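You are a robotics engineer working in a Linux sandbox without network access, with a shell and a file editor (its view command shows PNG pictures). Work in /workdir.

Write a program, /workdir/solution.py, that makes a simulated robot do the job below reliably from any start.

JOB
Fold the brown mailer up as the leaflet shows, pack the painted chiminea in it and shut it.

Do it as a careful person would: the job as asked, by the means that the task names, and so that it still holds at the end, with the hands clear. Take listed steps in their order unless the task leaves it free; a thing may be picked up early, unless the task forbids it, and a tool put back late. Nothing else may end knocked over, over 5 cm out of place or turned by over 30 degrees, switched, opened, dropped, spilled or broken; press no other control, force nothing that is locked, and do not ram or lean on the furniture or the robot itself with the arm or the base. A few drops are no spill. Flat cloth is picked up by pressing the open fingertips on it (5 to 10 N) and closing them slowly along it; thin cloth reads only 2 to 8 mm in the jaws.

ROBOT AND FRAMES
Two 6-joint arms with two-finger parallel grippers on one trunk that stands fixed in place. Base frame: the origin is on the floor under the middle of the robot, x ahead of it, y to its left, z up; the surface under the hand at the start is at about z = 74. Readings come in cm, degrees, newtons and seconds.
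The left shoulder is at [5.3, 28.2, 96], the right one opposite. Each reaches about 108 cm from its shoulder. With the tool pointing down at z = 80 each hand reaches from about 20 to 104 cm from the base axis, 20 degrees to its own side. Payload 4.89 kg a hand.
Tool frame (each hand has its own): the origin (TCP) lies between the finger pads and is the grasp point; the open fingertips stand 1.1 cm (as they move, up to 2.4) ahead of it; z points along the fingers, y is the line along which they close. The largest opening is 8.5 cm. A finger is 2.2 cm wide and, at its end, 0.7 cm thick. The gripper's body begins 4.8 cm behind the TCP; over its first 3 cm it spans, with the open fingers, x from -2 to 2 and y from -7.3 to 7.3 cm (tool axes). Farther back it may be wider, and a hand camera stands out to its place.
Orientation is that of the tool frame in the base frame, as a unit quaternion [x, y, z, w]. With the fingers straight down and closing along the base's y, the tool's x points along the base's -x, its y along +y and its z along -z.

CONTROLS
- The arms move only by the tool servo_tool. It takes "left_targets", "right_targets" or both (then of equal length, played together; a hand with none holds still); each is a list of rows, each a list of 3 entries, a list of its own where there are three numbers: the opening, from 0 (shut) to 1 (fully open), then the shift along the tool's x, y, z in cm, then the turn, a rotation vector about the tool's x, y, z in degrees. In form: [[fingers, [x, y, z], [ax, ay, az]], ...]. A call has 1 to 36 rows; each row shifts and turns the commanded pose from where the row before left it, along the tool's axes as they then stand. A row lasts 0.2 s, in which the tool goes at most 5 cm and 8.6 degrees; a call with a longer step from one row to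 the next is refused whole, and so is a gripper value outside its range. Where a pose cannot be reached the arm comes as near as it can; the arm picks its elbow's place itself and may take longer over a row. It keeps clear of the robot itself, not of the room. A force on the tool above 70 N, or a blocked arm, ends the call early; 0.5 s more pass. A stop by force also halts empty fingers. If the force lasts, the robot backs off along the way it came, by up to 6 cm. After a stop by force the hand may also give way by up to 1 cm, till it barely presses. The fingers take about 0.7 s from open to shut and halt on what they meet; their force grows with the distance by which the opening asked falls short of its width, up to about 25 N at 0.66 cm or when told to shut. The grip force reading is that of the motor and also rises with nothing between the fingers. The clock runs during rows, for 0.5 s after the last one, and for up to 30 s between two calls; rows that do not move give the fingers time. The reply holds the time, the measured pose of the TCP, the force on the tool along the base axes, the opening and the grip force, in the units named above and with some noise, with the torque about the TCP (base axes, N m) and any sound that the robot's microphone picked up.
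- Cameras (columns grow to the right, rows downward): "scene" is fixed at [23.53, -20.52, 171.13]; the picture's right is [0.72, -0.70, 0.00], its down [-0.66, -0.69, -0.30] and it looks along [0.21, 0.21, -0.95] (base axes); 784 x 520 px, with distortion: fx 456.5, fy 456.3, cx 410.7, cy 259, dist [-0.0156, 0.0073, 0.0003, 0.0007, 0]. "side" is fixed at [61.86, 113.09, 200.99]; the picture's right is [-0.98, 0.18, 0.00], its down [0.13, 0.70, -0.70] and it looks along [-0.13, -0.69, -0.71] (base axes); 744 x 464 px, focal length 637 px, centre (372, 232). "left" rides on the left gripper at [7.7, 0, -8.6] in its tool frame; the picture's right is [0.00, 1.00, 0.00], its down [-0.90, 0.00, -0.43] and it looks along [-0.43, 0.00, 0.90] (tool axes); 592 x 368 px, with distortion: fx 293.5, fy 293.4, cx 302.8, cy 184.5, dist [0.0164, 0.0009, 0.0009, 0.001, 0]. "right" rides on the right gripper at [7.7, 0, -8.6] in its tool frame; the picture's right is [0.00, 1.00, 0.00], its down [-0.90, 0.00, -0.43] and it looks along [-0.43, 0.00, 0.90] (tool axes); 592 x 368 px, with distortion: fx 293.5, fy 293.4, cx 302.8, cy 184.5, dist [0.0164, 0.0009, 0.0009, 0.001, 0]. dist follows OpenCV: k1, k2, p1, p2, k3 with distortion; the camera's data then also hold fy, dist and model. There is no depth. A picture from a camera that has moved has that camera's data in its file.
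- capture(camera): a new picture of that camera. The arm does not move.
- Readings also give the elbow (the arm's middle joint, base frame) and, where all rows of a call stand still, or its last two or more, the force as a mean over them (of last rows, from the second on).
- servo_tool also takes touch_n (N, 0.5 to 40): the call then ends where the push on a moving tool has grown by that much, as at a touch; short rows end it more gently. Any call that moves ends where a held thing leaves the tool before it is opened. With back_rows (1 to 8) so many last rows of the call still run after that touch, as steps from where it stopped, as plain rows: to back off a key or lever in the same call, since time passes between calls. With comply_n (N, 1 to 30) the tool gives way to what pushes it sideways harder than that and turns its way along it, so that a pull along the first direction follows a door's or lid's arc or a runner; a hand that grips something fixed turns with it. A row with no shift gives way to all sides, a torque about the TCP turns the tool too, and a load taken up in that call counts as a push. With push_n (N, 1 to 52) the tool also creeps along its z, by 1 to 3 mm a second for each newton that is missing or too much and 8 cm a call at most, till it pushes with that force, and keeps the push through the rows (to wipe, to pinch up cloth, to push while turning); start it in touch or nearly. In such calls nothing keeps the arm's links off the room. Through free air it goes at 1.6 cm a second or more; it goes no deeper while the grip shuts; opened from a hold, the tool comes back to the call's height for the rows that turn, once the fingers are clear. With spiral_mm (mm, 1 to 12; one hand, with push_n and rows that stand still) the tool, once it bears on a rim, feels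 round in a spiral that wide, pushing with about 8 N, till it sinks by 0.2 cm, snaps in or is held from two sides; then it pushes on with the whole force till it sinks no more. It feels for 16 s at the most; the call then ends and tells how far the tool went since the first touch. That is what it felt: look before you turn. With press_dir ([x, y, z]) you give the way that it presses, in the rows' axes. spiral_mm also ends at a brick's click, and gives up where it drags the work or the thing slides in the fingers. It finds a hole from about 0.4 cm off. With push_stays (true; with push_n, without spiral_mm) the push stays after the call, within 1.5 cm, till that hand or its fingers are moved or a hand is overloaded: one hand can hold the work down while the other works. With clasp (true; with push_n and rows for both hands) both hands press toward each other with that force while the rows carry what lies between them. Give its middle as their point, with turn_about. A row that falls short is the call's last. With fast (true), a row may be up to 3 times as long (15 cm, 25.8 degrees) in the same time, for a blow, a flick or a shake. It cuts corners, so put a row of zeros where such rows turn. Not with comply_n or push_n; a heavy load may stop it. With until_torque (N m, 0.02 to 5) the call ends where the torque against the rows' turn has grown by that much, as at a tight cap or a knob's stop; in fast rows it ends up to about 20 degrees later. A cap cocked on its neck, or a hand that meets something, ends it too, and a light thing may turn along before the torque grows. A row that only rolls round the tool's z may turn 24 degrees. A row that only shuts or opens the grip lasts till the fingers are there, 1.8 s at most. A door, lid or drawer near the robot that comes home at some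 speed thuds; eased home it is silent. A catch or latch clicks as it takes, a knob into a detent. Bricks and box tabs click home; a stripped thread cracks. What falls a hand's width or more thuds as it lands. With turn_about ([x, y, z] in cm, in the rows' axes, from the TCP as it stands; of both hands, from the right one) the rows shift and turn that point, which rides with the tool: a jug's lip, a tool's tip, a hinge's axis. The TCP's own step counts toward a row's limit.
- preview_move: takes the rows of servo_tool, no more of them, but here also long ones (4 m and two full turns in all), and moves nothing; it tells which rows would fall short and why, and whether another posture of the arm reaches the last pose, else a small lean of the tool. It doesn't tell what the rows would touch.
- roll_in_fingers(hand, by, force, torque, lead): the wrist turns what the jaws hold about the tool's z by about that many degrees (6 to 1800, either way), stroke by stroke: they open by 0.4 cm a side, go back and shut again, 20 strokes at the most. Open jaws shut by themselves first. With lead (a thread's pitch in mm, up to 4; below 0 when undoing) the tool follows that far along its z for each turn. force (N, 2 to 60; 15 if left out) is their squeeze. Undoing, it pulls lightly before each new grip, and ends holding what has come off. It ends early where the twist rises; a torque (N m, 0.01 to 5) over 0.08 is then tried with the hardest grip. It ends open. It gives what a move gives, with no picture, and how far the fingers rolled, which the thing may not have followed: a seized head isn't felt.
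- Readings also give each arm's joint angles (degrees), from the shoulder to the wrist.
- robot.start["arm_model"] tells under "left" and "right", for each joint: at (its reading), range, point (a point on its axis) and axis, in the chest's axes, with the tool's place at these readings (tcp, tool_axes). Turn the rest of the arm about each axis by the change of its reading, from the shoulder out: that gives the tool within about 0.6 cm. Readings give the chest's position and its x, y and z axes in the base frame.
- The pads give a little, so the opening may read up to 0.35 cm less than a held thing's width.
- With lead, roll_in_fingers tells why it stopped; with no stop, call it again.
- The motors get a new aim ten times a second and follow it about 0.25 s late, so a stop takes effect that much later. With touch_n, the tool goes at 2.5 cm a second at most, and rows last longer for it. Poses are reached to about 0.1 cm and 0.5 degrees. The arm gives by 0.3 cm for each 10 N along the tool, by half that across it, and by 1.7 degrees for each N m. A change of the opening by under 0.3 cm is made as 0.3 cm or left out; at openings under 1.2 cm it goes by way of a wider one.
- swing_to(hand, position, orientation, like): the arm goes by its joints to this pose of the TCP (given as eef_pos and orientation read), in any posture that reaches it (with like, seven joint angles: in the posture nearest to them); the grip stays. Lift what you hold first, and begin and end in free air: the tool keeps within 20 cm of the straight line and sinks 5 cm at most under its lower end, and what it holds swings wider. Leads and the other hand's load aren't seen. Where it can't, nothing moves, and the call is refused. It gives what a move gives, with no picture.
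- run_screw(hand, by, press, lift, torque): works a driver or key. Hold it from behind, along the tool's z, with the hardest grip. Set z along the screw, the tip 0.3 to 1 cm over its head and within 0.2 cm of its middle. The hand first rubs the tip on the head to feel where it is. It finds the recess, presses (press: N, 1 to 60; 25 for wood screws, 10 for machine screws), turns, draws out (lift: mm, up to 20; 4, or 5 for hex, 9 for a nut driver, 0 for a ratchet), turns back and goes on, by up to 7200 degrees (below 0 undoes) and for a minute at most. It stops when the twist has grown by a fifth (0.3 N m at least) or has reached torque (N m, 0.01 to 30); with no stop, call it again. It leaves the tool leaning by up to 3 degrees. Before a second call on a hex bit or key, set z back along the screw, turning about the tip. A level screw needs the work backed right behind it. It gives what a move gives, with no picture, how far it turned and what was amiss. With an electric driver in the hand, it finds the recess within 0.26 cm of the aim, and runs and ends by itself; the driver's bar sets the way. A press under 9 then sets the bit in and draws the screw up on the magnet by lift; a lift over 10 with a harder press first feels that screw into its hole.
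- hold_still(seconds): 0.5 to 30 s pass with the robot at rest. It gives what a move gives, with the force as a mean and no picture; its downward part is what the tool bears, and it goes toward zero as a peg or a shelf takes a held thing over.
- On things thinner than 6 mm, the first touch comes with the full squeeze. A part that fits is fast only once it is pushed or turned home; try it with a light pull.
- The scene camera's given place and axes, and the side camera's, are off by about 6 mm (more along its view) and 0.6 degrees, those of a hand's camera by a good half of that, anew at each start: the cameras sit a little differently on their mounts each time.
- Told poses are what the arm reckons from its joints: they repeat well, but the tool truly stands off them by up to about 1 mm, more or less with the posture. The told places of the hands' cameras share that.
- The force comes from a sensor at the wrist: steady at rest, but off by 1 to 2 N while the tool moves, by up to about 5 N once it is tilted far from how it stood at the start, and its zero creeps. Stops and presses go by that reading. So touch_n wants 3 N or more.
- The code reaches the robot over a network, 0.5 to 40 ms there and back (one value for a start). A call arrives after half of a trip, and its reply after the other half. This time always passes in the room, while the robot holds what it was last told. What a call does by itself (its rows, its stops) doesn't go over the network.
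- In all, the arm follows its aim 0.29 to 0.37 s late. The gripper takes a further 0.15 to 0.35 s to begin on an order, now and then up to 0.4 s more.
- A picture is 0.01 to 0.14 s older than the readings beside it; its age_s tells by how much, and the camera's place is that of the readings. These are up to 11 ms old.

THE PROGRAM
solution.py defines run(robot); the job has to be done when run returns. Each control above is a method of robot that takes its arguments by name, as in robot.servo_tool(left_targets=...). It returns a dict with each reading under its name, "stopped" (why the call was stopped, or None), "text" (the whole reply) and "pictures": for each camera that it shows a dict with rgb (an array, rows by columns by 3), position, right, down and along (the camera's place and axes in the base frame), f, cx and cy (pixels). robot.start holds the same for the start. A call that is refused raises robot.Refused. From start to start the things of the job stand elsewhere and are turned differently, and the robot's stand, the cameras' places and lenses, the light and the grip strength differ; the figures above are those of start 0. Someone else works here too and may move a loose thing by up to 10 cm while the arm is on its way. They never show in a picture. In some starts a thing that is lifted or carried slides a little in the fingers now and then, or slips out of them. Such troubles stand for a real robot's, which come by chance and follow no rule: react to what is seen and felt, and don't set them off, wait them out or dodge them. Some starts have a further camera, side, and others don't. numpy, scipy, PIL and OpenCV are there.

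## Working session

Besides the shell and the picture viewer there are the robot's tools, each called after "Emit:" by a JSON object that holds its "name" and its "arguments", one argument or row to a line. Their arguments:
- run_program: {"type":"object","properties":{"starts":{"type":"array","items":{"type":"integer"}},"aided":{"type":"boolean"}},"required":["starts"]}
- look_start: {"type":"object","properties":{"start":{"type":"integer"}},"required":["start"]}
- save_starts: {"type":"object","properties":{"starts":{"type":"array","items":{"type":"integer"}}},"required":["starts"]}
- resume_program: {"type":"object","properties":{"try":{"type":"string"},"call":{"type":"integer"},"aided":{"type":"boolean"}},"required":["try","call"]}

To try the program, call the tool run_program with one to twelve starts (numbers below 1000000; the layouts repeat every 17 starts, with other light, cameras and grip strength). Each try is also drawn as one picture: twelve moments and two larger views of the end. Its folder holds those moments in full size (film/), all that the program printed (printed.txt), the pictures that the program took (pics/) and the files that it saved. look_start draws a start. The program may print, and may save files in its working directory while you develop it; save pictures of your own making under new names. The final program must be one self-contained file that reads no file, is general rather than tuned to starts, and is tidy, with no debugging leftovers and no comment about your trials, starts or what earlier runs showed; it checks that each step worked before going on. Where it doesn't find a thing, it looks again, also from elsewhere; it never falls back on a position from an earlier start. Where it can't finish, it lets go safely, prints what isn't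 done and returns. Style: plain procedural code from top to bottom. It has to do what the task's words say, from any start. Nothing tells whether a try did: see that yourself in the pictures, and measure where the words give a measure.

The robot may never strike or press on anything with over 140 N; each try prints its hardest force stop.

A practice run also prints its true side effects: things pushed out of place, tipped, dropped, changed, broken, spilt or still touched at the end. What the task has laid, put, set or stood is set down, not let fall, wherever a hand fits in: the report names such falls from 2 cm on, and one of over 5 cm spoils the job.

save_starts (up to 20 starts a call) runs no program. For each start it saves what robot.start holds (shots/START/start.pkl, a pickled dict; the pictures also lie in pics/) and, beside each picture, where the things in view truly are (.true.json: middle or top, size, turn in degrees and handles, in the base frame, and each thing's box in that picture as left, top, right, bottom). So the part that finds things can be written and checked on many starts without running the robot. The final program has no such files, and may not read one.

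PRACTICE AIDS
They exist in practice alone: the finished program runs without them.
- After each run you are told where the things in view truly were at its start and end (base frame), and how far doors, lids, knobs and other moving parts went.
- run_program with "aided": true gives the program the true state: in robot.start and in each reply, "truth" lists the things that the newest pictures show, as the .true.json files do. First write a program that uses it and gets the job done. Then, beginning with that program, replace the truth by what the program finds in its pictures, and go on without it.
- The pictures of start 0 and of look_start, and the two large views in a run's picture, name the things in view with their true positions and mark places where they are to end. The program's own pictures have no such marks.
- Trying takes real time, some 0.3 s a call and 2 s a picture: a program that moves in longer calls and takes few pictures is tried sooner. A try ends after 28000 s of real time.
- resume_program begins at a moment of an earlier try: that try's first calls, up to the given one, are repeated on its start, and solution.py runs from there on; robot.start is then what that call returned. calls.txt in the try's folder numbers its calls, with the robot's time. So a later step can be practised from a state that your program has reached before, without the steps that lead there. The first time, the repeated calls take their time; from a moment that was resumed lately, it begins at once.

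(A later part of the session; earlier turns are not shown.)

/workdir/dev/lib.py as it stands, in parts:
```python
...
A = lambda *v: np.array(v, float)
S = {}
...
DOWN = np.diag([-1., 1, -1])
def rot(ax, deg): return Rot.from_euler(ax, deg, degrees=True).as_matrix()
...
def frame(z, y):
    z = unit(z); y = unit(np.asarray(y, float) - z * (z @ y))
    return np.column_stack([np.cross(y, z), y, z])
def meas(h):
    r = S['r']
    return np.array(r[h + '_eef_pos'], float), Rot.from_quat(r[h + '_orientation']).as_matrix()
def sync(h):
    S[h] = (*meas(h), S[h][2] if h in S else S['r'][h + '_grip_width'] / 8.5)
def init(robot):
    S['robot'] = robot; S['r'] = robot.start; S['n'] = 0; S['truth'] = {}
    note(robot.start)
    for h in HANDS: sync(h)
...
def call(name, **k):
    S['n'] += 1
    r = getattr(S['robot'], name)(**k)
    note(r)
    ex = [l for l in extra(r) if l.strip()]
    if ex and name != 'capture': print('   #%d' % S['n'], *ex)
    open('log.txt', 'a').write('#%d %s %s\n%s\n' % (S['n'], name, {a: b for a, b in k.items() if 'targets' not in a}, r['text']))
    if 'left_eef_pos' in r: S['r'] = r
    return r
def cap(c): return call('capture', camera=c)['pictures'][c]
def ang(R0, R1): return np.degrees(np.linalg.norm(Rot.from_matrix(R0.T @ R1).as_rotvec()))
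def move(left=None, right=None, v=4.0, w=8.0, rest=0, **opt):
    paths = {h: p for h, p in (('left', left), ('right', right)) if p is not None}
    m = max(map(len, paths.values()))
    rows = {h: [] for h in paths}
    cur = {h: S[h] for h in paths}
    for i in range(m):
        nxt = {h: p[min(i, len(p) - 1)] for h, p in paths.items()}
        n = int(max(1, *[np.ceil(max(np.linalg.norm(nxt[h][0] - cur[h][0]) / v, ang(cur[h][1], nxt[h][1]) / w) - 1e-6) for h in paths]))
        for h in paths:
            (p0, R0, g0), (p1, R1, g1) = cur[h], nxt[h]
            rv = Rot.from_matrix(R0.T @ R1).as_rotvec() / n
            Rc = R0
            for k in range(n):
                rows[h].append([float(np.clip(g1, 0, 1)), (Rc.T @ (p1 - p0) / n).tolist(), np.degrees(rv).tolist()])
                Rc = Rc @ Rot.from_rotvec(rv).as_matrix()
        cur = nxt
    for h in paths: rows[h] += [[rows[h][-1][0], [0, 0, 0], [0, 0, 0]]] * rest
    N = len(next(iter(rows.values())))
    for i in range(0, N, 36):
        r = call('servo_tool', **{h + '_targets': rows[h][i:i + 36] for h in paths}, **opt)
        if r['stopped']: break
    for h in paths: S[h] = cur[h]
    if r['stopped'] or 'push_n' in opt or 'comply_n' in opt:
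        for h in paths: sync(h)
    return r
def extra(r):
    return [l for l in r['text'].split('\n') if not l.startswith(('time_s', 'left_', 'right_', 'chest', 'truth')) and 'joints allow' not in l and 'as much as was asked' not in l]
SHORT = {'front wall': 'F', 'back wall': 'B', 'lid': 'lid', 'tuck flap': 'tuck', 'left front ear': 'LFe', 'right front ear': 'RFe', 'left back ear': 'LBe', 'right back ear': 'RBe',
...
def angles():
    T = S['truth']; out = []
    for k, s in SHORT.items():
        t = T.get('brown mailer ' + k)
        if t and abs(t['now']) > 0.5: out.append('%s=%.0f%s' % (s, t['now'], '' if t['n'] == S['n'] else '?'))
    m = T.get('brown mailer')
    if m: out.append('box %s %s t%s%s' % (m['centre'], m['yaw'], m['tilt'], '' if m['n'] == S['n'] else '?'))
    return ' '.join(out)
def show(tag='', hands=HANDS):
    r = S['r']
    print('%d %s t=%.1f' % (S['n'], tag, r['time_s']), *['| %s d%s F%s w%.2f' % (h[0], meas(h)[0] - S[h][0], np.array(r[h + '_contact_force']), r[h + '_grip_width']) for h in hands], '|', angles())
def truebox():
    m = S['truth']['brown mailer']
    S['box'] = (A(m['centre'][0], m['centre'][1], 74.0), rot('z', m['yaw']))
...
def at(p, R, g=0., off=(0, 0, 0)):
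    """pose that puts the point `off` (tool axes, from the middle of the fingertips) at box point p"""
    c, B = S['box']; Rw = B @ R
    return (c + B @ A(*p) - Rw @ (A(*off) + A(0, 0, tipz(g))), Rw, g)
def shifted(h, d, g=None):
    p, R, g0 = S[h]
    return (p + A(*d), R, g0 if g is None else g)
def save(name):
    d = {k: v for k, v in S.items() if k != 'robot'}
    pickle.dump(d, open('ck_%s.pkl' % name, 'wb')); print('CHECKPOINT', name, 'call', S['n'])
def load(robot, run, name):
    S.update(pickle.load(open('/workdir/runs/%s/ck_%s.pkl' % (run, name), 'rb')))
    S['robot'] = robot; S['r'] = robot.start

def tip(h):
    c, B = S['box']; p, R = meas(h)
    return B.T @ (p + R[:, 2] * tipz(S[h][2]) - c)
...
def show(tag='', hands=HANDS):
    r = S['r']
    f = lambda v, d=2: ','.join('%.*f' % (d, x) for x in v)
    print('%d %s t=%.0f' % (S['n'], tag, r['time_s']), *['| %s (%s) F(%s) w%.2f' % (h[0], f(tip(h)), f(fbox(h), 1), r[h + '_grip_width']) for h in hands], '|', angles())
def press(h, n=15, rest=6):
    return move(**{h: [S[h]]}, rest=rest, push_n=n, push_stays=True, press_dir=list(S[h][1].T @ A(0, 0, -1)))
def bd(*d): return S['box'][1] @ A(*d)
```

Emit:
{"name": "run_program", "arguments": {
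  "starts": [3],
  "aided": true
}}

```text
start 3: the program ran to its end; ended at 62 s after 26 calls; force stops 2, the hardest at 70 N; side effects: grey bench is still touched; order box is still touched; picture: runs/009_start3/film.png
truly, at the start (base frame, cm): brown mailer middle [54.5, 10.9, 74.1], turned -67.0 degrees; painted chiminea middle [65.7, -10.7, 75.3], turned -41.0 degrees; brown mailer inside top [54.9, 11.1, 74.3], turned -67.0 degrees; brown mailer left lid wing middle [65.0, 25.3, 74.1], turned to 0.0 degrees (shut 90.0, open 0.0); brown mailer left back ear middle [57.4, 23.3, 74.1], turned to 0.0 degrees (shut 90.0, open 0.0); brown mailer left inner wall middle [47.9, 26.1, 74.1], turned to -0.0 degrees (shut 90.0, open 0.0); brown mailer left wall top middle [49.0, 23.5, 74.1], turned to -0.0 degrees (shut 90.0, open 0.0); brown mailer left outer wall middle [50.2, 20.9, 74.1], turned to -0.0 degrees (shut 90.0, open 0.0); brown mailer lid middle [68.5, 16.9, 74.1], turned to -0.0 degrees (shut 90.0, open 0.0); brown mailer back wall middle [61.6, 14.0, 74.1], turned to -0.0 degrees (shut 90.0, open 0.0); brown mailer right inner wall middle [61.1, -4.3, 74.1], turned to 0.0 degrees (shut 90.0, open 0.0); brown mailer tuck flap middle [75.1, 19.8, 74.1], turned to -0.0 degrees (shut 90.0, open 0.0); brown mailer right front ear middle [51.6, -1.5, 74.1], turned to -0.0 degrees (shut 90.0, open 0.0); brown mailer right wall top middle [60.0, -1.8, 74.1], turned to -0.0 degrees (shut 90.0, open 0.0); brown mailer left front ear middle [43.5, 17.3, 74.1], turned to -0.0 degrees (shut 90.0, open 0.0); brown mailer right outer wall middle [58.8, 0.9, 74.1], turned to -0.0 degrees (shut 90.0, open 0.0)
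truly, at the end (base frame, cm): brown mailer middle [46.4, 10.6, 74.1], turned -79.0 degrees; painted chiminea middle [65.7, -10.7, 75.3], turned -41.0 degrees; brown mailer inside top [46.8, 10.7, 74.3], turned -79.0 degrees; brown mailer left outer wall middle [44.3, 21.3, 74.2], turned to 0.2 degrees (shut 90.0, open 0.0); brown mailer front wall middle [38.8, 9.1, 74.2], turned to 0.3 degrees (shut 90.0, open 0.0); brown mailer right front ear middle [40.9, -0.9, 74.2], turned to 0.0 degrees (shut 90.0, open 0.0); brown mailer left back ear middle [51.9, 22.0, 74.2], turned to 0.3 degrees (shut 90.0, open 0.0); brown mailer left wall top middle [43.8, 24.1, 74.2], turned to -0.0 degrees (shut 90.0, open 0.0); brown mailer back wall middle [53.9, 12.0, 74.1], turned to 0.0 degrees (shut 90.0, open 0.0); brown mailer left front ear middle [37.0, 19.2, 74.2], turned to 0.4 degrees (shut 90.0, open 0.0); brown mailer left inner wall middle [43.2, 26.9, 74.2], turned to -0.0 degrees (shut 90.0, open 0.0); brown mailer right outer wall middle [48.4, -0.1, 74.2], turned to 0.1 degrees (shut 90.0, open 0.0); brown mailer left lid wing middle [59.7, 22.4, 74.2], turned to 0.1 degrees (shut 90.0, open 0.0); brown mailer right wall top middle [49.0, -3.0, 74.2], turned to 0.0 degrees (shut 90.0, open 0.0); brown mailer lid middle [61.3, 13.5, 74.1], turned to -0.0 degrees (shut 90.0, open 0.0); brown mailer right inner wall middle [49.5, -5.7, 74.2], turned to -0.0 degrees (shut 90.0, open 0.0)
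truly, parts that move: brown mailer left lid wing turns from 90 (shut) to 0 (open) degrees: 0 at the start, 0 to 0.1 on the way, 0.1 at the end; brown mailer left back ear turns from 90 (shut) to 0 (open) degrees: 0 at the start, 0 to 0.4 on the way, 0.3 at the end; brown mailer left inner wall turns from 90 (shut) to 0 (open) degrees: -0 at the start, -0 to -0 on the way, -0 at the end; brown mailer left wall top turns from 90 (shut) to 0 (open) degrees: -0 at the start, -0 to -0 on the way, -0 at the end; brown mailer left outer wall turns from 90 (shut) to 0 (open) degrees: -0 at the start, -0 to 0.2 on the way, 0.2 at the end; brown mailer lid turns from 90 (shut) to 0 (open) degrees: -0 at the start, -0 to -0 on the way, -0 at the end; brown mailer back wall turns from 90 (shut) to 0 (open) degrees: -0 at the start, -0 to -0 on the way, 0 at the end; brown mailer right inner wall turns from 90 (shut) to 0 (open) degrees: 0 at the start, 0 to 0 on the way, -0 at the end
3 press t=6 | l (-0.01,0.02,0.27) F(-1.8,-1.4,7.7) w8.55 | r (29.27,-22.78,23.63) F(-0.4,-0.5,-0.2) w0.00 | box [54.5, 10.9, 74.1] -67.0 t0
4 dragged t=9 | l (-5.51,-10.29,0.22) F(0.5,2.4,9.8) w8.60 | r (29.25,-22.78,23.63) F(-0.4,0.2,0.3) w0.00 | box [46.2, 10.6, 74.1] -79.0 t0
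10 hold t=15 | l (-4.14,0.82,0.41) F(0.4,-2.2,12.1) w0.00 | r (34.66,-8.03,23.63) F(0.2,-0.2,0.2) w0.00 | box [46.2, 10.6, 74.1] -79.0 t0
   #11 stops so far: 1, the hardest at 70 N stopped in row 13 (right hand): the force on the tool passed its limit at 70 N (the readings are from after the stop); the commanded pose is now the measured one
CHECKPOINT a call 13
   #14 stops so far: 2, the hardest at 70 N stopped in row 7 (right hand): the force on the tool passed its limit at 70 N (the readings are from after the stop); the commanded pose is now the measured one
14 at 20 t=20 | r (5.02,-10.64,0.65) F(-0.7,-0.1,3.1) w0.00 | box [46.2, 10.6, 74.1] -79.0 t0
   #15 stops so far: 2, the hardest at 70 N
15 back t=22 | r (4.96,-10.65,0.69) F(4.7,35.2,48.7) w0.04 | box [46.3, 10.6, 74.1] -79.0 t0
   #16 stops so far: 2, the hardest at 70 N
16 at 45 t=25 | r (5.02,-9.22,2.16) F(-0.8,-0.6,0.4) w0.00 | box [46.3, 10.6, 74.1] -79.0 t0
   #17 stops so far: 2, the hardest at 70 N
17 back t=27 | r (4.87,-10.82,0.70) F(3.6,32.6,50.8) w0.04 | box [46.3, 10.6, 74.1] -79.0 t0
   #18 stops so far: 2, the hardest at 70 N
18 at 70 t=31 | r (4.96,-7.61,3.25) F(-1.2,-0.9,0.5) w0.00 | box [46.3, 10.6, 74.1] -79.0 t0
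   #19 stops so far: 2, the hardest at 70 N
19 back t=34 | r (4.92,-10.64,0.71) F(4.3,37.1,48.0) w0.08 | box [46.3, 10.6, 74.1] -79.0 t0
   #20 stops so far: 2, the hardest at 70 N
20 at 90 t=39 | r (5.04,-6.24,3.59) F(-1.1,-1.0,0.3) w0.00 | box [46.3, 10.6, 74.1] -79.0 t0
   #21 stops so far: 2, the hardest at 70 N
21 back t=42 | r (4.90,-10.79,0.70) F(2.5,33.8,47.7) w0.04 | box [46.3, 10.6, 74.1] -79.0 t0
   #22 stops so far: 2, the hardest at 70 N
22 at 110 t=48 | r (5.04,-4.84,3.45) F(-0.9,-0.6,0.4) w0.00 | box [46.3, 10.6, 74.1] -79.0 t0
   #23 stops so far: 2, the hardest at 70 N
23 back t=51 | r (4.91,-10.84,0.70) F(3.9,30.2,48.5) w0.08 | box [46.4, 10.6, 74.1] -79.0 t0
   #24 stops so far: 2, the hardest at 70 N
24 wait t=62 | r (4.91,-10.85,0.70) F(3.6,30.2,48.8) w0.08 | box [46.4, 10.6, 74.1] -79.0 t0
CHECKPOINT b call 26
```

```bash
cd /workdir; sed -i "s/and 'joints allow' not in l and/and 'joints allow' not in l and 'stops so far' not in l and/" dev/lib.py; cat >> dev/lib.py <<'EOF'
def drag(h, c1, yaw1, n=8, v=1, w=3):
    truebox()
    c0,B0=S['box']; p,R,g=S[h]; B1=rot('z',yaw1); c1=A(*c1,74)
    return move(**{h:[(c1+B1@B0.T@(p-c0),B1@B0.T@R,g)]},v=v,w=w,push_n=n,press_dir=list(R.T@A(0,0,-1)))
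EOF
cat > solution.py <<'EOF'
import sys; sys.path.insert(0,'/workdir/dev')
from lib import *
def run(robot):
    init(robot); truebox()
    V=frame((0,0,-1),(-1,0,0))
    move(left=[at((0,0,20),V,1)], right=[(A(45,-25,100),DOWN,0)])
    sg=1
    for g,tl,n,v in ((1,0,3,1),(1,0,8,.3),(1,0,8,1),(1,0,20,1),(1,0,8,3),(0,0,8,1),(1,25,8,1)):
        truebox(); R=rot('x',tl)@V
        move(left=[at((0,0,2),R,g)],rest=3); move(left=[at((0,0,1),R,g)])
        press('left',n); b0=np.array(S['truth']['brown mailer']['centre']); p0=meas('left')[0]
        move(left=[shifted('left',(-3*sg,6*sg,0))],v=v,push_n=n,press_dir=list(S['left'][1].T@A(0,0,-1))); sg=-sg
        print(g,tl,n,v,meas('left')[0]-p0,np.array(S['truth']['brown mailer']['centre'])-b0,S['truth']['brown mailer']['yaw'],S['r']['left_contact_force'])
        move(left=[shifted('left',(0,0,2))])
    for i in range(4):
        truebox(); move(left=[at((0,0,2),V,1)],rest=3); move(left=[at((0,0,1),V,1)]); press('left',5)
        drag('left',(42.5,12),-90,5); show('drag',['left']); move(left=[shifted('left',(0,0,2))])
    move(left=[shifted('left',(0,0,6),0)]); cap('scene'); cap('side'); truebox()
    RL=rot('y',-30)@V
    move(left=[at((-4,1,3),RL)]); move(left=[at((-4,1,1),RL)]); press('left',12); show('hold')
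    if S['box'][0][0]>43.2: return
    RR=rot('x',35)@V
    def F(phi,x=5):
        a=np.radians(phi)
        if phi<=55: return at((x,-5.13-5.1*np.cos(a)-.14*np.sin(a),.14+5.1*np.sin(a)-.14*np.cos(a)),RR,0,(-1.1,0,-1.0))
        return at((x,-5.13-4.1*np.cos(a)-.14*np.sin(a),.14+4.1*np.sin(a)-.14*np.cos(a)),RR,0,(-1.1,0,0))
    out=lambda w,d=(0,-1.5,0):(w[0]+bd(*d),w[1],w[2])
    move(right=[out(F(0),(0,-2,12)),out(F(0))]); cap('scene'); cap('side'); save('a')
    for top in (20,45,70,90,110):
        if move(right=[F(a) for a in np.arange(0,top+1,5)],rest=2)['stopped']: return
        show('at %d'%top,['right'])
        move(right=[F(a) for a in np.arange(top,-1,-10)]+[out(F(0))],rest=2); show('back',['right'])
    call('hold_still',seconds=10); show('wait',['right'])
    cap('scene'); cap('side'); save('b')
EOF
```

```text
(no output)
```

Emit:
{"name": "run_program", "arguments": {
  "starts": [3],
  "aided": true
}}

```text
start 3: the program ran to its end; ended at 137 s after 78 calls; force stops 0; side effects: order box is still touched; picture: runs/010_start3/film.png
truly, at the start (base frame, cm): brown mailer middle [54.5, 10.9, 74.1], turned -67.0 degrees; painted chiminea middle [65.7, -10.7, 75.3], turned -41.0 degrees; brown mailer inside top [54.9, 11.1, 74.3], turned -67.0 degrees; brown mailer left lid wing middle [65.0, 25.3, 74.1], turned to 0.0 degrees (shut 90.0, open 0.0); brown mailer left back ear middle [57.4, 23.3, 74.1], turned to 0.0 degrees (shut 90.0, open 0.0); brown mailer left inner wall middle [47.9, 26.1, 74.1], turned to -0.0 degrees (shut 90.0, open 0.0); brown mailer left wall top middle [49.0, 23.5, 74.1], turned to -0.0 degrees (shut 90.0, open 0.0); brown mailer left outer wall middle [50.2, 20.9, 74.1], turned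 to -0.0 degrees (shut 90.0, open 0.0); brown mailer lid middle [68.5, 16.9, 74.1], turned to -0.0 degrees (shut 90.0, open 0.0); brown mailer back wall middle [61.6, 14.0, 74.1], turned to -0.0 degrees (shut 90.0, open 0.0); brown mailer right inner wall middle [61.1, -4.3, 74.1], turned to 0.0 degrees (shut 90.0, open 0.0); brown mailer tuck flap middle [75.1, 19.8, 74.1], turned to -0.0 degrees (shut 90.0, open 0.0); brown mailer right front ear middle [51.6, -1.5, 74.1], turned to -0.0 degrees (shut 90.0, open 0.0); brown mailer right wall top middle [60.0, -1.8, 74.1], turned to -0.0 degrees (shut 90.0, open 0.0); brown mailer left front ear middle [43.5, 17.3, 74.1], turned to -0.0 degrees (shut 90.0, open 0.0); brown mailer right outer wall middle [58.8, 0.9, 74.1], turned to -0.0 degrees (shut 90.0, open 0.0)
truly, at the end (base frame, cm): brown mailer middle [43.0, 11.8, 74.1], turned -86.0 degrees; painted chiminea middle [65.7, -10.7, 75.3], turned -41.0 degrees; brown mailer inside top [43.4, 11.9, 74.3], turned -86.0 degrees; brown mailer left outer wall middle [42.3, 22.7, 74.2], turned to 0.2 degrees (shut 90.0, open 0.0); brown mailer front wall middle [35.4, 11.3, 74.2], turned to 0.1 degrees (shut 90.0, open 0.0); brown mailer right front ear middle [36.1, 1.1, 74.2], turned to 0.4 degrees (shut 90.0, open 0.0); brown mailer left back ear middle [49.9, 22.5, 74.2], turned to 0.7 degrees (shut 90.0, open 0.0); brown mailer left wall top middle [42.1, 25.6, 74.2], turned to 0.0 degrees (shut 90.0, open 0.0); brown mailer back wall middle [50.7, 12.3, 74.1], turned to 0.0 degrees (shut 90.0, open 0.0); brown mailer left front ear middle [34.8, 21.5, 74.2], turned to 0.7 degrees (shut 90.0, open 0.0); brown mailer left inner wall middle [41.9, 28.4, 74.2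], turned to -0.0 degrees (shut 90.0, open 0.0); brown mailer right outer wall middle [43.7, 1.0, 74.2], turned to 0.1 degrees (shut 90.0, open 0.0); brown mailer left lid wing middle [57.7, 21.8, 74.2], turned to 0.0 degrees (shut 90.0, open 0.0); brown mailer lid middle [58.2, 12.8, 74.2], turned to -0.0 degrees (shut 90.0, open 0.0); brown mailer right wall top middle [43.9, -1.9, 74.2], turned to -0.0 degrees (shut 90.0, open 0.0); brown mailer right back ear middle [51.2, 2.1, 74.2], turned to 0.5 degrees (shut 90.0, open 0.0)
truly, parts that move: brown mailer left lid wing turns from 90 (shut) to 0 (open) degrees: 0 at the start, 0 to 0.1 on the way, 0 at the end; brown mailer left back ear turns from 90 (shut) to 0 (open) degrees: 0 at the start, 0 to 0.8 on the way, 0.7 at the end; brown mailer left inner wall turns from 90 (shut) to 0 (open) degrees: -0 at the start, -0 to -0 on the way, -0 at the end; brown mailer left wall top turns from 90 (shut) to 0 (open) degrees: -0 at the start, -0 to -0 on the way, 0 at the end; brown mailer left outer wall turns from 90 (shut) to 0 (open) degrees: -0 at the start, -0 to 0.5 on the way, 0.2 at the end; brown mailer lid turns from 90 (shut) to 0 (open) degrees: -0 at the start, -0 to -0 on the way, -0 at the end; brown mailer back wall turns from 90 (shut) to 0 (open) degrees: -0 at the start, -0 to -0 on the way, 0 at the end; brown mailer right inner wall turns from 90 (shut) to 0 (open) degrees: 0 at the start, 0 to 0 on the way, 0 at the end
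1 0 3 1 [-3.05  6.04 -0.03] [-0.9  1.7  0. ] -68.0 [0.6, -1.2, 2.6]
1 0 8 0.3 [ 2.82 -5.86 -0.08] [ 1.8 -3.1  0. ] -66.0 [-2.5, 2.5, 6.9]
1 0 8 1 [-2.9   5.88 -0.09] [-1.4  2.9  0. ] -68.0 [1.2, -3.8, 8.2]
1 0 20 1 [ 3.02 -5.76 -0.09] [ 1.7 -2.8  0. ] -66.0 [-4.8, 8.2, 20.6]
1 0 8 3 [-2.96  5.92 -0.12] [-1.  2.  0.] -67.0 [-0.2, -1.6, 7.2]
0 0 8 1 [ 3.02 -5.98  0.02] [ 1.3 -2.7  0. ] -64.0 [-1.7, 3.0, 7.2]
1 25 8 1 [-2.87  5.82 -0.08] [-1.5  3.3  0. ] -66.0 [1.4, -3.0, 6.8]
40 drag t=64 | l (-4.54,-10.98,0.27) F(1.7,2.1,5.0) w8.55 | LFe=1 LBe=1 RBe=1 box [47.4, 11.5, 74.2] -78.0 t0
45 drag t=71 | l (-1.51,-4.65,0.27) F(0.6,3.2,5.1) w8.53 | LFe=1 LBe=1 RBe=1 box [44.8, 11.5, 74.1] -82.0 t0
50 drag t=77 | l (-0.87,-2.26,0.26) F(0.6,2.3,5.1) w8.55 | LFe=1 LBe=1 RBe=1 box [43.4, 11.7, 74.1] -85.0 t0
55 drag t=83 | l (-0.34,-0.88,0.27) F(0.5,1.5,5.5) w8.55 | LFe=1 LBe=1 RBe=1 box [43.0, 11.8, 74.1] -86.0 t0
62 hold t=90 | l (-4.07,0.96,0.39) F(1.8,-0.3,12.3) w0.00 | r (36.82,-0.61,23.61) F(-0.0,-0.1,-0.2) w0.00 | LFe=1 LBe=1 RBe=1 box [43.0, 11.8, 74.1] -86.0 t0
   #63 right hand out of reach, approached as far as the arm can: row 14 (row 14: the arm would meet the robot's body; short by 2.8 cm and 0.0 degrees)
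CHECKPOINT a call 65
66 at 20 t=95 | r (4.96,-10.46,3.05) F(-1.2,-1.0,0.3) w0.00 | LFe=1 LBe=1 RBe=1 box [43.0, 11.8, 74.1] -86.0 t0
67 back t=97 | r (5.01,-12.20,1.26) F(-1.7,-0.4,0.6) w0.00 | LFe=1 LBe=1 RBe=1 box [43.0, 11.8, 74.1] -86.0 t0
68 at 45 t=100 | r (5.02,-9.37,4.94) F(-0.8,-0.6,0.4) w0.00 | LFe=1 LBe=1 RBe=1 box [43.0, 11.8, 74.1] -86.0 t0
69 back t=102 | r (4.97,-12.26,1.29) F(-1.3,-0.6,0.8) w0.00 | LFe=1 LBe=1 RBe=1 box [43.0, 11.8, 74.1] -86.0 t0
70 at 70 t=106 | r (4.98,-7.76,6.03) F(-1.2,-0.7,0.2) w0.00 | LFe=1 LBe=1 RBe=1? box [43.0, 11.8, 74.1] -86.0 t0
71 back t=109 | r (5.01,-12.22,1.28) F(-1.0,-0.0,0.1) w0.00 | LFe=1 LBe=1 box [43.0, 11.8, 74.1] -86.0 t0
72 at 90 t=114 | r (5.01,-6.38,6.39) F(-0.9,-0.4,0.4) w0.00 | LFe=1 LBe=1 box [43.0, 11.8, 74.1] -86.0 t0
73 back t=117 | r (4.96,-12.26,1.29) F(-1.3,0.3,0.8) w0.00 | LFe=1 LBe=1 box [43.0, 11.8, 74.1] -86.0 t0
74 at 110 t=123 | r (5.00,-4.90,6.17) F(-1.0,-1.2,0.7) w0.00 | LFe=1 LBe=1 box [43.0, 11.8, 74.1] -86.0 t0
75 back t=126 | r (4.96,-12.19,1.32) F(-1.5,-0.3,0.5) w0.00 | LFe=1 LBe=1 box [43.0, 11.8, 74.1] -86.0 t0
76 wait t=137 | r (4.96,-12.18,1.32) F(-1.3,-0.7,0.5) w0.00 | LFe=1 LBe=1 box [43.0, 11.8, 74.1] -86.0 t0
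CHECKPOINT b call 78
```

```bash
cd /workdir; python3 - <<'EOF'
s=open('dev/lib.py').read()
s=s.replace("        if r['stopped']: break\n","        short = 'out of reach' in r['text']\n        if r['stopped'] or short: break\n")
s=s.replace("if r['stopped'] or 'push_n' in opt","if r['stopped'] or short or 'push_n' in opt")
s=s.replace("    return r\ndef extra","    r['bad'] = short or (bool(r['stopped']) and 'as much as was asked' not in r['stopped'])\n    return r\ndef extra")
s=s.replace("if t and abs(t['now']) > 0.5","if t and abs(t['now']) > 0.9")
s+='''
def lean(theta, az, roll=0):
    """fingers down, body leaning by theta toward azimuth az (box axes); roll 0: camera on the upper side"""
    return rot('z', az) @ rot('y', theta) @ DOWN @ rot('z', roll)
'''
open('dev/lib.py','w').write(s)
EOF
cat > solution.py <<'EOF'
import sys; sys.path.insert(0,'/workdir/dev')
from lib import *
def run(robot):
    load(robot,'010_start3','a'); sync('right')
    RR=lean(55,-30,0)
    def F(phi,x=5):
        a=np.radians(phi); r=np.interp(phi,(0,60,90),(5.9,5.6,4.2)); d=np.interp(phi,(0,60,90),(1.6,1.3,1.2))
        return at((x,-5.13-r*np.cos(a)-d*np.sin(a),.14+r*np.sin(a)-d*np.cos(a)),RR,0,(0,0,-.8))
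    out=lambda w,d=(0,-1.5,0):(w[0]+bd(*d),w[1],w[2])
    move(right=[shifted('right',(0,0,8))])
    if move(right=[out(F(0),(5,-2,10)),out(F(0))])['bad']: return
    cap('scene'); cap('side'); save('a')
    for top in (20,45,70,90,110,130):
        if move(right=[F(a) for a in np.arange(0,top+1,5)],rest=2)['bad']: return
        show('at %d'%top,['right'])
        move(right=[F(a) for a in np.arange(top,-1,-10)]+[out(F(0))],rest=2); show('back',['right'])
    call('hold_still',seconds=10); show('wait',['right'])
    cap('scene'); cap('side'); save('b')
EOF
```

```text
(no output)
```

Emit:
{"name": "resume_program", "arguments": {
  "try": "010_start3",
  "call": 65,
  "aided": true
}}

```text
start 3: the program ran to its end; ended at 99 s after 2 calls; force stops 0; side effects: order box is still touched; picture: runs/011_start3/film.png
truly, at the start (base frame, cm): brown mailer middle [54.5, 10.9, 74.1], turned -67.0 degrees; painted chiminea middle [65.7, -10.7, 75.3], turned -41.0 degrees; brown mailer inside top [54.9, 11.1, 74.3], turned -67.0 degrees; brown mailer left lid wing middle [65.0, 25.3, 74.1], turned to 0.0 degrees (shut 90.0, open 0.0); brown mailer left back ear middle [57.4, 23.3, 74.1], turned to 0.0 degrees (shut 90.0, open 0.0); brown mailer left inner wall middle [47.9, 26.1, 74.1], turned to -0.0 degrees (shut 90.0, open 0.0); brown mailer left wall top middle [49.0, 23.5, 74.1], turned to -0.0 degrees (shut 90.0, open 0.0); brown mailer left outer wall middle [50.2, 20.9, 74.1], turned to -0.0 degrees (shut 90.0, open 0.0); brown mailer lid middle [68.5, 16.9, 74.1], turned to -0.0 degrees (shut 90.0, open 0.0); brown mailer back wall middle [61.6, 14.0, 74.1], turned to -0.0 degrees (shut 90.0, open 0.0); brown mailer right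 inner wall middle [61.1, -4.3, 74.1], turned to 0.0 degrees (shut 90.0, open 0.0); brown mailer tuck flap middle [75.1, 19.8, 74.1], turned to -0.0 degrees (shut 90.0, open 0.0); brown mailer right front ear middle [51.6, -1.5, 74.1], turned to -0.0 degrees (shut 90.0, open 0.0); brown mailer right wall top middle [60.0, -1.8, 74.1], turned to -0.0 degrees (shut 90.0, open 0.0); brown mailer left front ear middle [43.5, 17.3, 74.1], turned to -0.0 degrees (shut 90.0, open 0.0); brown mailer right outer wall middle [58.8, 0.9, 74.1], turned to -0.0 degrees (shut 90.0, open 0.0)
truly, at the end (base frame, cm): brown mailer middle [43.0, 11.8, 74.1], turned -86.0 degrees; painted chiminea middle [65.7, -10.7, 75.3], turned -41.0 degrees; brown mailer inside top [43.4, 11.8, 74.3], turned -86.0 degrees; brown mailer left outer wall middle [42.3, 22.7, 74.2], turned to 0.3 degrees (shut 90.0, open 0.0); brown mailer right front ear middle [36.1, 1.1, 74.2], turned to 0.5 degrees (shut 90.0, open 0.0); brown mailer left back ear middle [49.9, 22.5, 74.2], turned to 0.8 degrees (shut 90.0, open 0.0); brown mailer left wall top middle [42.1, 25.6, 74.2], turned to 0.0 degrees (shut 90.0, open 0.0); brown mailer back wall middle [50.7, 12.3, 74.1], turned to 0.0 degrees (shut 90.0, open 0.0); brown mailer left front ear middle [34.8, 21.5, 74.2], turned to 0.8 degrees (shut 90.0, open 0.0); brown mailer front wall middle [35.4, 11.3, 74.2], turned to 0.1 degrees (shut 90.0, open 0.0); brown mailer left inner wall middle [41.9, 28.4, 74.2], turned to -0.0 degrees (shut 90.0, open 0.0); brown mailer right outer wall middle [43.7, 0.9, 74.2], turned to 0.1 degrees (shut 90.0, open 0.0); brown mailer left lid wing middle [57.7, 21.8, 74.2], turned to 0.0 degrees (shut 90.0, open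 0.0); brown mailer right wall top middle [43.9, -1.9, 74.2], turned to -0.0 degrees (shut 90.0, open 0.0); brown mailer lid middle [58.2, 12.8, 74.2], turned to 0.0 degrees (shut 90.0, open 0.0); brown mailer right inner wall middle [44.1, -4.7, 74.2], turned to 0.0 degrees (shut 90.0, open 0.0)
truly, parts that move: brown mailer left lid wing turns from 90 (shut) to 0 (open) degrees: 0 at the start, 0 to 0.1 on the way, 0 at the end; brown mailer left back ear turns from 90 (shut) to 0 (open) degrees: 0 at the start, 0 to 0.8 on the way, 0.8 at the end; brown mailer left inner wall turns from 90 (shut) to 0 (open) degrees: -0 at the start, -0 to -0 on the way, -0 at the end; brown mailer left wall top turns from 90 (shut) to 0 (open) degrees: -0 at the start, -0 to -0 on the way, 0 at the end; brown mailer left outer wall turns from 90 (shut) to 0 (open) degrees: -0 at the start, -0 to 0.5 on the way, 0.3 at the end; brown mailer lid turns from 90 (shut) to 0 (open) degrees: -0 at the start, -0 to -0 on the way, 0 at the end; brown mailer back wall turns from 90 (shut) to 0 (open) degrees: -0 at the start, -0 to -0 on the way, 0 at the end; brown mailer right inner wall turns from 90 (shut) to 0 (open) degrees: 0 at the start, 0 to 0 on the way, 0 at the end
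   #67 right hand out of reach, approached as far as the arm can: row 20 (row 20: the arm would meet the robot's body; short by 3.7 cm and 0.0 degrees)
```

```bash
cd /workdir; cat > solution.py <<'EOF'
import sys; sys.path.insert(0,'/workdir/dev')
from lib import *
def run(robot):
    init(robot); truebox()
    RL=lean(30,150,90)
    RR=lean(2,-90,180)
    off=(-1.1,0,0)
    move(left=[at((-5,5,20),RL)], right=[at((5,-11,20),RR,0,off)])
    move(left=[at((-2,5,1),RL)], right=[at((5,-11,1),RR,0,off)])
    move(right=[at((5,-11,-1),RR,0,off)],v=.15,touch_n=3); z=tip('right')[2]; print(z)
    cap('scene'); cap('side')
    L=5.11
    for P,top,sp in ((4,8,.2),(4,20,.3),(4,35,.4),(4,50,.5),(4,70,.6)):
        truebox()
        def F(a,ins): 
            aa=np.radians(a); return at((5,-5.13-(L-ins)*np.cos(aa),z+.02+(L-ins)*np.sin(aa)),RR,0,off)
        move(left=[at((0,4,1),RL)], right=[F(0,-1.2)])
        press('left',P)
        move(right=[F(0,-.3)]); move(right=[F(0,.2)],v=.15); show('edge')
        move(right=[F(a,.2+sp*a/top) for a in np.linspace(0,top,top//5+2)[1:]]); show('top %d'%top)
        move(right=[shifted('right',bd(0,-.6,0))],v=.1,rest=2); show('eased',['right'])
        move(right=[shifted('right',bd(0,-4,0))]); show('off',['right'])
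        move(left=[shifted('left',(0,0,1))])
        if S['truth']['brown mailer front wall']['now']>6: break
    cap('scene'); cap('side'); save('b')
EOF
```

```text
(no output)
```

Emit:
{"name": "run_program", "arguments": {
  "starts": [11],
  "aided": true
}}

```text
start 11: the program ran to its end; ended at 62 s after 47 calls; force stops 0; side effects: none; picture: runs/012_start11/film.png
truly, at the start (base frame, cm): brown mailer middle [42.9, 8.1, 74.1], turned -54.0 degrees; painted chiminea middle [44.6, -29.4, 75.3], turned -59.0 degrees; brown mailer inside top [43.2, 8.3, 74.3], turned -54.0 degrees; mailer leaflet middle [77.1, 8.2, 87.3], turned -94.0 degrees; brown mailer tuck flap middle [60.9, 21.3, 74.1], turned to -0.0 degrees (shut 90.0, open 0.0); brown mailer lid middle [55.2, 17.1, 74.1], turned to -0.0 degrees (shut 90.0, open 0.0); brown mailer right inner wall middle [52.7, -5.3, 74.1], turned to 0.0 degrees (shut 90.0, open 0.0); brown mailer left lid wing middle [49.9, 24.4, 74.1], turned to 0.0 degrees (shut 90.0, open 0.0); brown mailer right lid wing middle [60.6, 9.9, 74.1], turned to 0.0 degrees (shut 90.0, open 0.0); brown mailer right wall top middle [51.1, -3.1, 74.1], turned to -0.0 degrees (shut 90.0, open 0.0); brown mailer right front ear middle [42.8, -4.7, 74.1], turned to -0.0 degrees (shut 90.0, open 0.0); brown mailer right outer wall middle [49.3, -0.7, 74.1], turned to -0.0 degrees (shut 90.0, open 0.0); drive roller middle [53.1, -49.5, 76.2], turned 179.0 degrees; brown mailer back wall middle [49.1, 12.6, 74.1], turned to -0.0 degrees (shut 90.0, open 0.0); idle roller middle [46.1, -48.5, 76.2], turned -179.0 degrees; brown mailer left back ear middle [42.9, 20.8, 74.1], turned to 0.0 degrees (shut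 90.0, open 0.0)
truly, at the end (base frame, cm): brown mailer middle [43.6, 8.4, 74.2], turned -51.0 degrees; painted chiminea middle [44.6, -29.4, 75.3], turned -59.0 degrees; brown mailer inside top [43.9, 8.7, 74.3], turned -51.0 degrees; brown mailer back wall middle [49.6, 13.3, 74.2], turned to 0.2 degrees (shut 90.0, open 0.0); brown mailer front wall middle [37.7, 3.6, 74.2], turned to 0.8 degrees (shut 90.0, open 0.0); brown mailer right front ear middle [44.2, -4.2, 74.2], turned to 0.0 degrees (shut 90.0, open 0.0); brown mailer left back ear middle [43.0, 21.1, 74.2], turned to 0.0 degrees (shut 90.0, open 0.0); brown mailer lid middle [55.4, 18.1, 74.2], turned to 0.1 degrees (shut 90.0, open 0.0); brown mailer left outer wall middle [36.7, 16.9, 74.2], turned to 0.2 degrees (shut 90.0, open 0.0); brown mailer right back ear middle [56.0, 5.3, 74.2], turned to 0.0 degrees (shut 90.0, open 0.0); brown mailer right outer wall middle [50.5, 0.0, 74.2], turned to 0.1 degrees (shut 90.0, open 0.0); brown mailer left lid wing middle [49.8, 25.1, 74.2], turned to 0.0 degrees (shut 90.0, open 0.0); brown mailer left wall top middle [34.9, 19.1, 74.2], turned to -0.0 degrees (shut 90.0, open 0.0); brown mailer right lid wing middle [61.2, 11.2, 74.2], turned to -0.0 degrees (shut 90.0, open 0.0); brown mailer left front ear middle [31.3, 11.6, 74.2], turned to -0.0 degrees (shut 90.0, open 0.0); brown mailer right wall top middle [52.4, -2.2, 74.2], turned to -0.0 degrees (shut 90.0, open 0.0)
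truly, parts that move: brown mailer tuck flap turns from 90 (shut) to 0 (open) degrees: -0 at the start, -0 to -0 on the way, -0 at the end; brown mailer lid turns from 90 (shut) to 0 (open) degrees: -0 at the start, -0 to 0.1 on the way, 0.1 at the end; brown mailer right inner wall turns from 90 (shut) to 0 (open) degrees: 0 at the start, 0 to 0 on the way, 0 at the end; brown mailer left lid wing turns from 90 (shut) to 0 (open) degrees: 0 at the start, 0 to 0 on the way, 0 at the end; brown mailer right lid wing turns from 90 (shut) to 0 (open) degrees: 0 at the start, 0 to 0 on the way, -0 at the end; brown mailer right wall top turns from 90 (shut) to 0 (open) degrees: -0 at the start, -0 to -0 on the way, -0 at the end; brown mailer right front ear turns from 90 (shut) to 0 (open) degrees: -0 at the start, -0 to -0 on the way, 0 at the end; brown mailer right outer wall turns from 90 (shut) to 0 (open) degrees: -0 at the start, -0 to 0.1 on the way, 0.1 at the end
0.06124134954147564
9 edge t=11 | l (0.00,3.95,0.43) F(-2.6,0.7,4.8) w0.00 | r (5.01,-11.21,0.06) F(0.5,-2.1,1.0) w0.00 | box [43.0, 8.1, 74.2] -53.0 t0
10 top 8 t=12 | l (-0.01,4.02,0.46) F(-1.9,3.4,4.9) w0.00 | r (5.06,-11.14,0.70) F(1.3,-4.5,-0.9) w0.00 | F=2 B=2 box [43.0, 8.1, 74.3] -53.0 t2
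11 eased t=14 | r (5.04,-11.52,0.74) F(0.4,-0.2,0.1) w0.00 | F=1 box [43.0, 8.1, 74.1] -53.0 t0
12 off t=15 | r (4.98,-15.55,0.72) F(-0.1,0.3,0.2) w0.00 | F=1 box [43.0, 8.1, 74.1] -53.0 t0
17 edge t=21 | l (-0.01,4.08,0.46) F(-1.1,-0.0,4.8) w0.00 | r (5.00,-11.30,0.06) F(0.3,-2.6,0.6) w0.00 | F=1 box [43.0, 8.1, 74.2] -53.0 t0
18 top 20 t=23 | l (0.01,4.12,0.45) F(-2.1,1.9,2.9) w0.00 | r (4.97,-10.62,1.63) F(-0.1,0.2,0.4) w0.00 | F=1 box [43.3, 8.3, 74.1] -52.0 t0
19 eased t=25 | r (4.97,-11.17,1.63) F(-0.2,0.1,0.9) w0.00 | F=1 box [43.3, 8.3, 74.1] -52.0 t0
20 off t=26 | r (4.98,-15.15,1.65) F(-0.4,0.3,0.7) w0.00 | F=1 box [43.3, 8.3, 74.1] -52.0 t0
25 edge t=32 | l (-0.01,4.02,0.43) F(-1.8,0.6,4.3) w0.00 | r (5.02,-11.25,0.07) F(0.5,-2.3,0.6) w0.00 | box [43.3, 8.3, 74.1] -52.0 t0
26 top 35 t=34 | l (-0.03,4.04,0.43) F(-0.4,1.8,4.2) w0.00 | r (5.01,-10.03,2.67) F(-0.2,-0.4,0.0) w0.00 | box [43.5, 8.4, 74.1] -51.0 t0
27 eased t=36 | r (4.95,-10.52,2.68) F(0.5,0.3,0.8) w0.00 | box [43.5, 8.4, 74.1] -51.0 t0
28 off t=37 | r (5.01,-14.57,2.61) F(-0.1,0.4,0.5) w0.00 | box [43.5, 8.4, 74.1] -51.0 t0
33 edge t=42 | l (0.03,4.03,0.44) F(-1.2,0.9,3.9) w0.00 | r (5.01,-11.30,0.07) F(0.4,-1.9,0.3) w0.00 | box [43.6, 8.4, 74.1] -51.0 t0
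34 top 50 t=45 | l (0.03,4.05,0.44) F(-1.3,0.5,3.9) w0.00 | r (5.01,-9.19,3.42) F(-0.2,-0.9,0.2) w0.00 | box [43.6, 8.4, 74.1] -51.0 t0
35 eased t=48 | r (5.06,-9.76,3.47) F(0.3,0.4,0.5) w0.00 | box [43.6, 8.4, 74.1] -51.0 t0
36 off t=48 | r (5.00,-13.77,3.38) F(-0.1,0.6,0.6) w0.00 | box [43.6, 8.4, 74.1] -51.0 t0
41 edge t=54 | l (-0.03,4.04,0.46) F(-0.5,0.4,4.1) w0.00 | r (4.98,-11.30,0.05) F(-0.3,-1.5,0.7) w0.00 | box [43.6, 8.4, 74.1] -51.0 t0
42 top 70 t=58 | l (-0.03,4.05,0.45) F(-0.3,0.6,4.7) w0.00 | r (4.92,-7.88,4.09) F(0.5,-0.8,-0.1) w0.00 | box [43.6, 8.4, 74.1] -51.0 t0
43 eased t=60 | r (5.01,-8.43,4.10) F(0.0,0.4,0.3) w0.00 | box [43.6, 8.4, 74.1] -51.0 t0
44 off t=61 | r (5.00,-12.50,4.12) F(0.2,-0.3,0.5) w0.00 | box [43.6, 8.4, 74.1] -51.0 t0
CHECKPOINT b call 47
```

```bash
cd /workdir; cat > solution.py <<'EOF'
import sys; sys.path.insert(0,'/workdir/dev')
from lib import *
def run(robot):
    load(robot,'010_start3','a'); sync('right')
    move(left=[shifted('left',(0,0,2))]); RL=lean(30,170,90)
    move(left=[at((-4,-2,3),RL)]);move(left=[at((-4,-2,1),RL)]); press('left',12)
    RR=lean(30,-50,50)
    def F(phi,x=5):
        a=np.radians(phi); r=np.interp(phi,(0,60,90),(6.0,5.6,4.2)); d=np.interp(phi,(0,60,90),(.3,1.0,1.2))
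        return at((x,-5.13-r*np.cos(a)-d*np.sin(a),.14+r*np.sin(a)-d*np.cos(a)),RR,0,(0,0,-.8))
    out=lambda w,d=(0,-1.5,0):(w[0]+bd(*d),w[1],w[2])
    move(right=[shifted('right',(0,0,8))])
    if move(right=[out(F(0),(5,-2,10)),out(F(0))])['bad']: return
    cap('scene'); cap('side'); save('a')
    for top in (10,20,45,70,90,110,130):
        if move(right=[F(a) for a in np.arange(0,top+1,5)],rest=2)['bad']: return
        show('at %d'%top,['right'])
        move(right=[F(a) for a in np.arange(top,-1,-10)]+[out(F(0))],rest=2); show('back',['right'])
    call('hold_still',seconds=10); show('wait',['right'])
    cap('scene'); cap('side'); save('b')
EOF
```

```text
(no output)
```

Emit:
{"name": "resume_program", "arguments": {
  "try": "010_start3",
  "call": 65,
  "aided": true
}}

```text
start 3: the program ran to its end; ended at 162 s after 25 calls; force stops 0; side effects: order box is still touched; picture: runs/013_start3/film.png
truly, at the start (base frame, cm): brown mailer middle [54.5, 10.9, 74.1], turned -67.0 degrees; painted chiminea middle [65.7, -10.7, 75.3], turned -41.0 degrees; brown mailer inside top [54.9, 11.1, 74.3], turned -67.0 degrees; brown mailer left lid wing middle [65.0, 25.3, 74.1], turned to 0.0 degrees (shut 90.0, open 0.0); brown mailer left back ear middle [57.4, 23.3, 74.1], turned to 0.0 degrees (shut 90.0, open 0.0); brown mailer left inner wall middle [47.9, 26.1, 74.1], turned to -0.0 degrees (shut 90.0, open 0.0); brown mailer left wall top middle [49.0, 23.5, 74.1], turned to -0.0 degrees (shut 90.0, open 0.0); brown mailer left outer wall middle [50.2, 20.9, 74.1], turned to -0.0 degrees (shut 90.0, open 0.0); brown mailer lid middle [68.5, 16.9, 74.1], turned to -0.0 degrees (shut 90.0, open 0.0); brown mailer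 back wall middle [61.6, 14.0, 74.1], turned to -0.0 degrees (shut 90.0, open 0.0); brown mailer right inner wall middle [61.1, -4.3, 74.1], turned to 0.0 degrees (shut 90.0, open 0.0); brown mailer tuck flap middle [75.1, 19.8, 74.1], turned to -0.0 degrees (shut 90.0, open 0.0); brown mailer right front ear middle [51.6, -1.5, 74.1], turned to -0.0 degrees (shut 90.0, open 0.0); brown mailer right wall top middle [60.0, -1.8, 74.1], turned to -0.0 degrees (shut 90.0, open 0.0); brown mailer left front ear middle [43.5, 17.3, 74.1], turned to -0.0 degrees (shut 90.0, open 0.0); brown mailer right outer wall middle [58.8, 0.9, 74.1], turned to -0.0 degrees (shut 90.0, open 0.0)
truly, at the end (base frame, cm): brown mailer middle [43.4, 11.9, 74.1], turned -84.0 degrees; painted chiminea middle [65.7, -10.7, 75.3], turned -41.0 degrees; brown mailer inside top [43.8, 12.0, 74.3], turned -84.0 degrees; brown mailer left outer wall middle [42.2, 22.8, 74.2], turned to 0.2 degrees (shut 90.0, open 0.0); brown mailer left front ear middle [34.8, 21.3, 74.2], turned to 0.7 degrees (shut 90.0, open 0.0); brown mailer front wall middle [35.8, 11.1, 74.1], turned to 0.0 degrees (shut 90.0, open 0.0); brown mailer right front ear middle [36.9, 1.0, 74.2], turned to 0.4 degrees (shut 90.0, open 0.0); brown mailer left wall top middle [41.9, 25.7, 74.2], turned to 0.0 degrees (shut 90.0, open 0.0); brown mailer left back ear middle [49.8, 22.9, 74.2], turned to 0.7 degrees (shut 90.0, open 0.0); brown mailer back wall middle [51.1, 12.8, 74.2], turned to 0.1 degrees (shut 90.0, open 0.0); brown mailer left inner wall middle [41.6, 28.4, 74.2], turned to -0.0 degrees (shut 90.0, open 0.0); brown mailer right outer wall middle [44.5, 1.1, 74.2], turned to 0.1 degrees (shut 90.0, open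 0.0); brown mailer right wall top middle [44.8, -1.8, 74.2], turned to -0.0 degrees (shut 90.0, open 0.0); brown mailer left lid wing middle [57.7, 22.5, 74.2], turned to 0.2 degrees (shut 90.0, open 0.0); brown mailer right inner wall middle [45.1, -4.6, 74.2], turned to -0.0 degrees (shut 90.0, open 0.0); brown mailer lid middle [58.5, 13.6, 74.2], turned to -0.1 degrees (shut 90.0, open 0.0)
truly, parts that move: brown mailer left lid wing turns from 90 (shut) to 0 (open) degrees: 0 at the start, 0 to 0.2 on the way, 0.2 at the end; brown mailer left back ear turns from 90 (shut) to 0 (open) degrees: 0 at the start, 0 to 0.8 on the way, 0.7 at the end; brown mailer left inner wall turns from 90 (shut) to 0 (open) degrees: -0 at the start, -0 to -0 on the way, -0 at the end; brown mailer left wall top turns from 90 (shut) to 0 (open) degrees: -0 at the start, -0 to -0 on the way, 0 at the end; brown mailer left outer wall turns from 90 (shut) to 0 (open) degrees: -0 at the start, -0 to 0.3 on the way, 0.2 at the end; brown mailer lid turns from 90 (shut) to 0 (open) degrees: -0 at the start, -0.1 to -0 on the way, -0.1 at the end; brown mailer back wall turns from 90 (shut) to 0 (open) degrees: -0 at the start, -0 to 0.1 on the way, 0.1 at the end; brown mailer right inner wall turns from 90 (shut) to 0 (open) degrees: 0 at the start, 0 to 0 on the way, -0 at the end
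CHECKPOINT a call 73
74 at 10 t=106 | r (4.81,-10.80,-0.05) F(0.4,-2.7,-3.3) w0.00 | F=10 box [43.2, 11.9, 74.1] -85.0 t0
75 back t=108 | r (4.78,-12.35,-0.85) F(-0.9,-0.5,0.2) w0.00 | F=1 box [43.2, 11.9, 74.1] -85.0 t0
76 at 20 t=110 | r (4.75,-10.47,0.96) F(-1.0,-0.4,-0.1) w0.00 | box [43.4, 11.9, 74.1] -84.0 t0
77 back t=112 | r (4.70,-12.33,-0.85) F(-0.7,-0.2,0.4) w0.00 | box [43.4, 11.9, 74.1] -84.0 t0
78 at 45 t=114 | r (4.77,-9.44,2.87) F(-1.1,-0.9,-0.3) w0.00 | box [43.4, 11.9, 74.1] -84.0 t0
79 back t=117 | r (4.75,-12.31,-0.91) F(-1.5,-0.4,0.1) w0.00 | box [43.4, 11.9, 74.1] -84.0 t0
80 at 70 t=121 | r (4.73,-7.59,3.92) F(-1.2,-0.5,0.1) w0.00 | F=1 box [43.4, 11.9, 74.1] -84.0 t0
81 back t=124 | r (4.71,-12.33,-0.89) F(-1.3,-0.0,0.1) w0.00 | box [43.4, 11.9, 74.1] -84.0 t0
82 at 90 t=128 | r (4.71,-6.05,3.60) F(-0.7,-1.0,0.2) w0.00 | box [43.4, 11.9, 74.1] -84.0 t0
83 back t=132 | r (4.76,-12.32,-0.91) F(-0.7,0.0,0.6) w0.00 | box [43.4, 11.9, 74.1] -84.0 t0
84 at 110 t=137 | r (4.74,-4.54,3.75) F(-1.1,-1.0,0.2) w0.00 | box [43.4, 11.9, 74.1] -84.0 t0
85 back t=141 | r (4.72,-12.30,-0.92) F(-1.0,-0.1,0.5) w0.00 | box [43.4, 11.9, 74.1] -84.0 t0
86 at 130 t=147 | r (4.72,-3.00,3.35) F(-0.9,-0.9,0.7) w0.00 | F=1 box [43.4, 11.9, 74.1] -84.0 t0
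87 back t=151 | r (4.76,-12.21,-0.90) F(-1.3,-0.3,0.7) w0.00 | box [43.4, 11.9, 74.1] -84.0 t0
88 wait t=162 | r (4.76,-12.20,-0.89) F(-1.0,-0.1,0.2) w0.00 | box [43.4, 11.9, 74.1] -84.0 t0
CHECKPOINT b call 90
```

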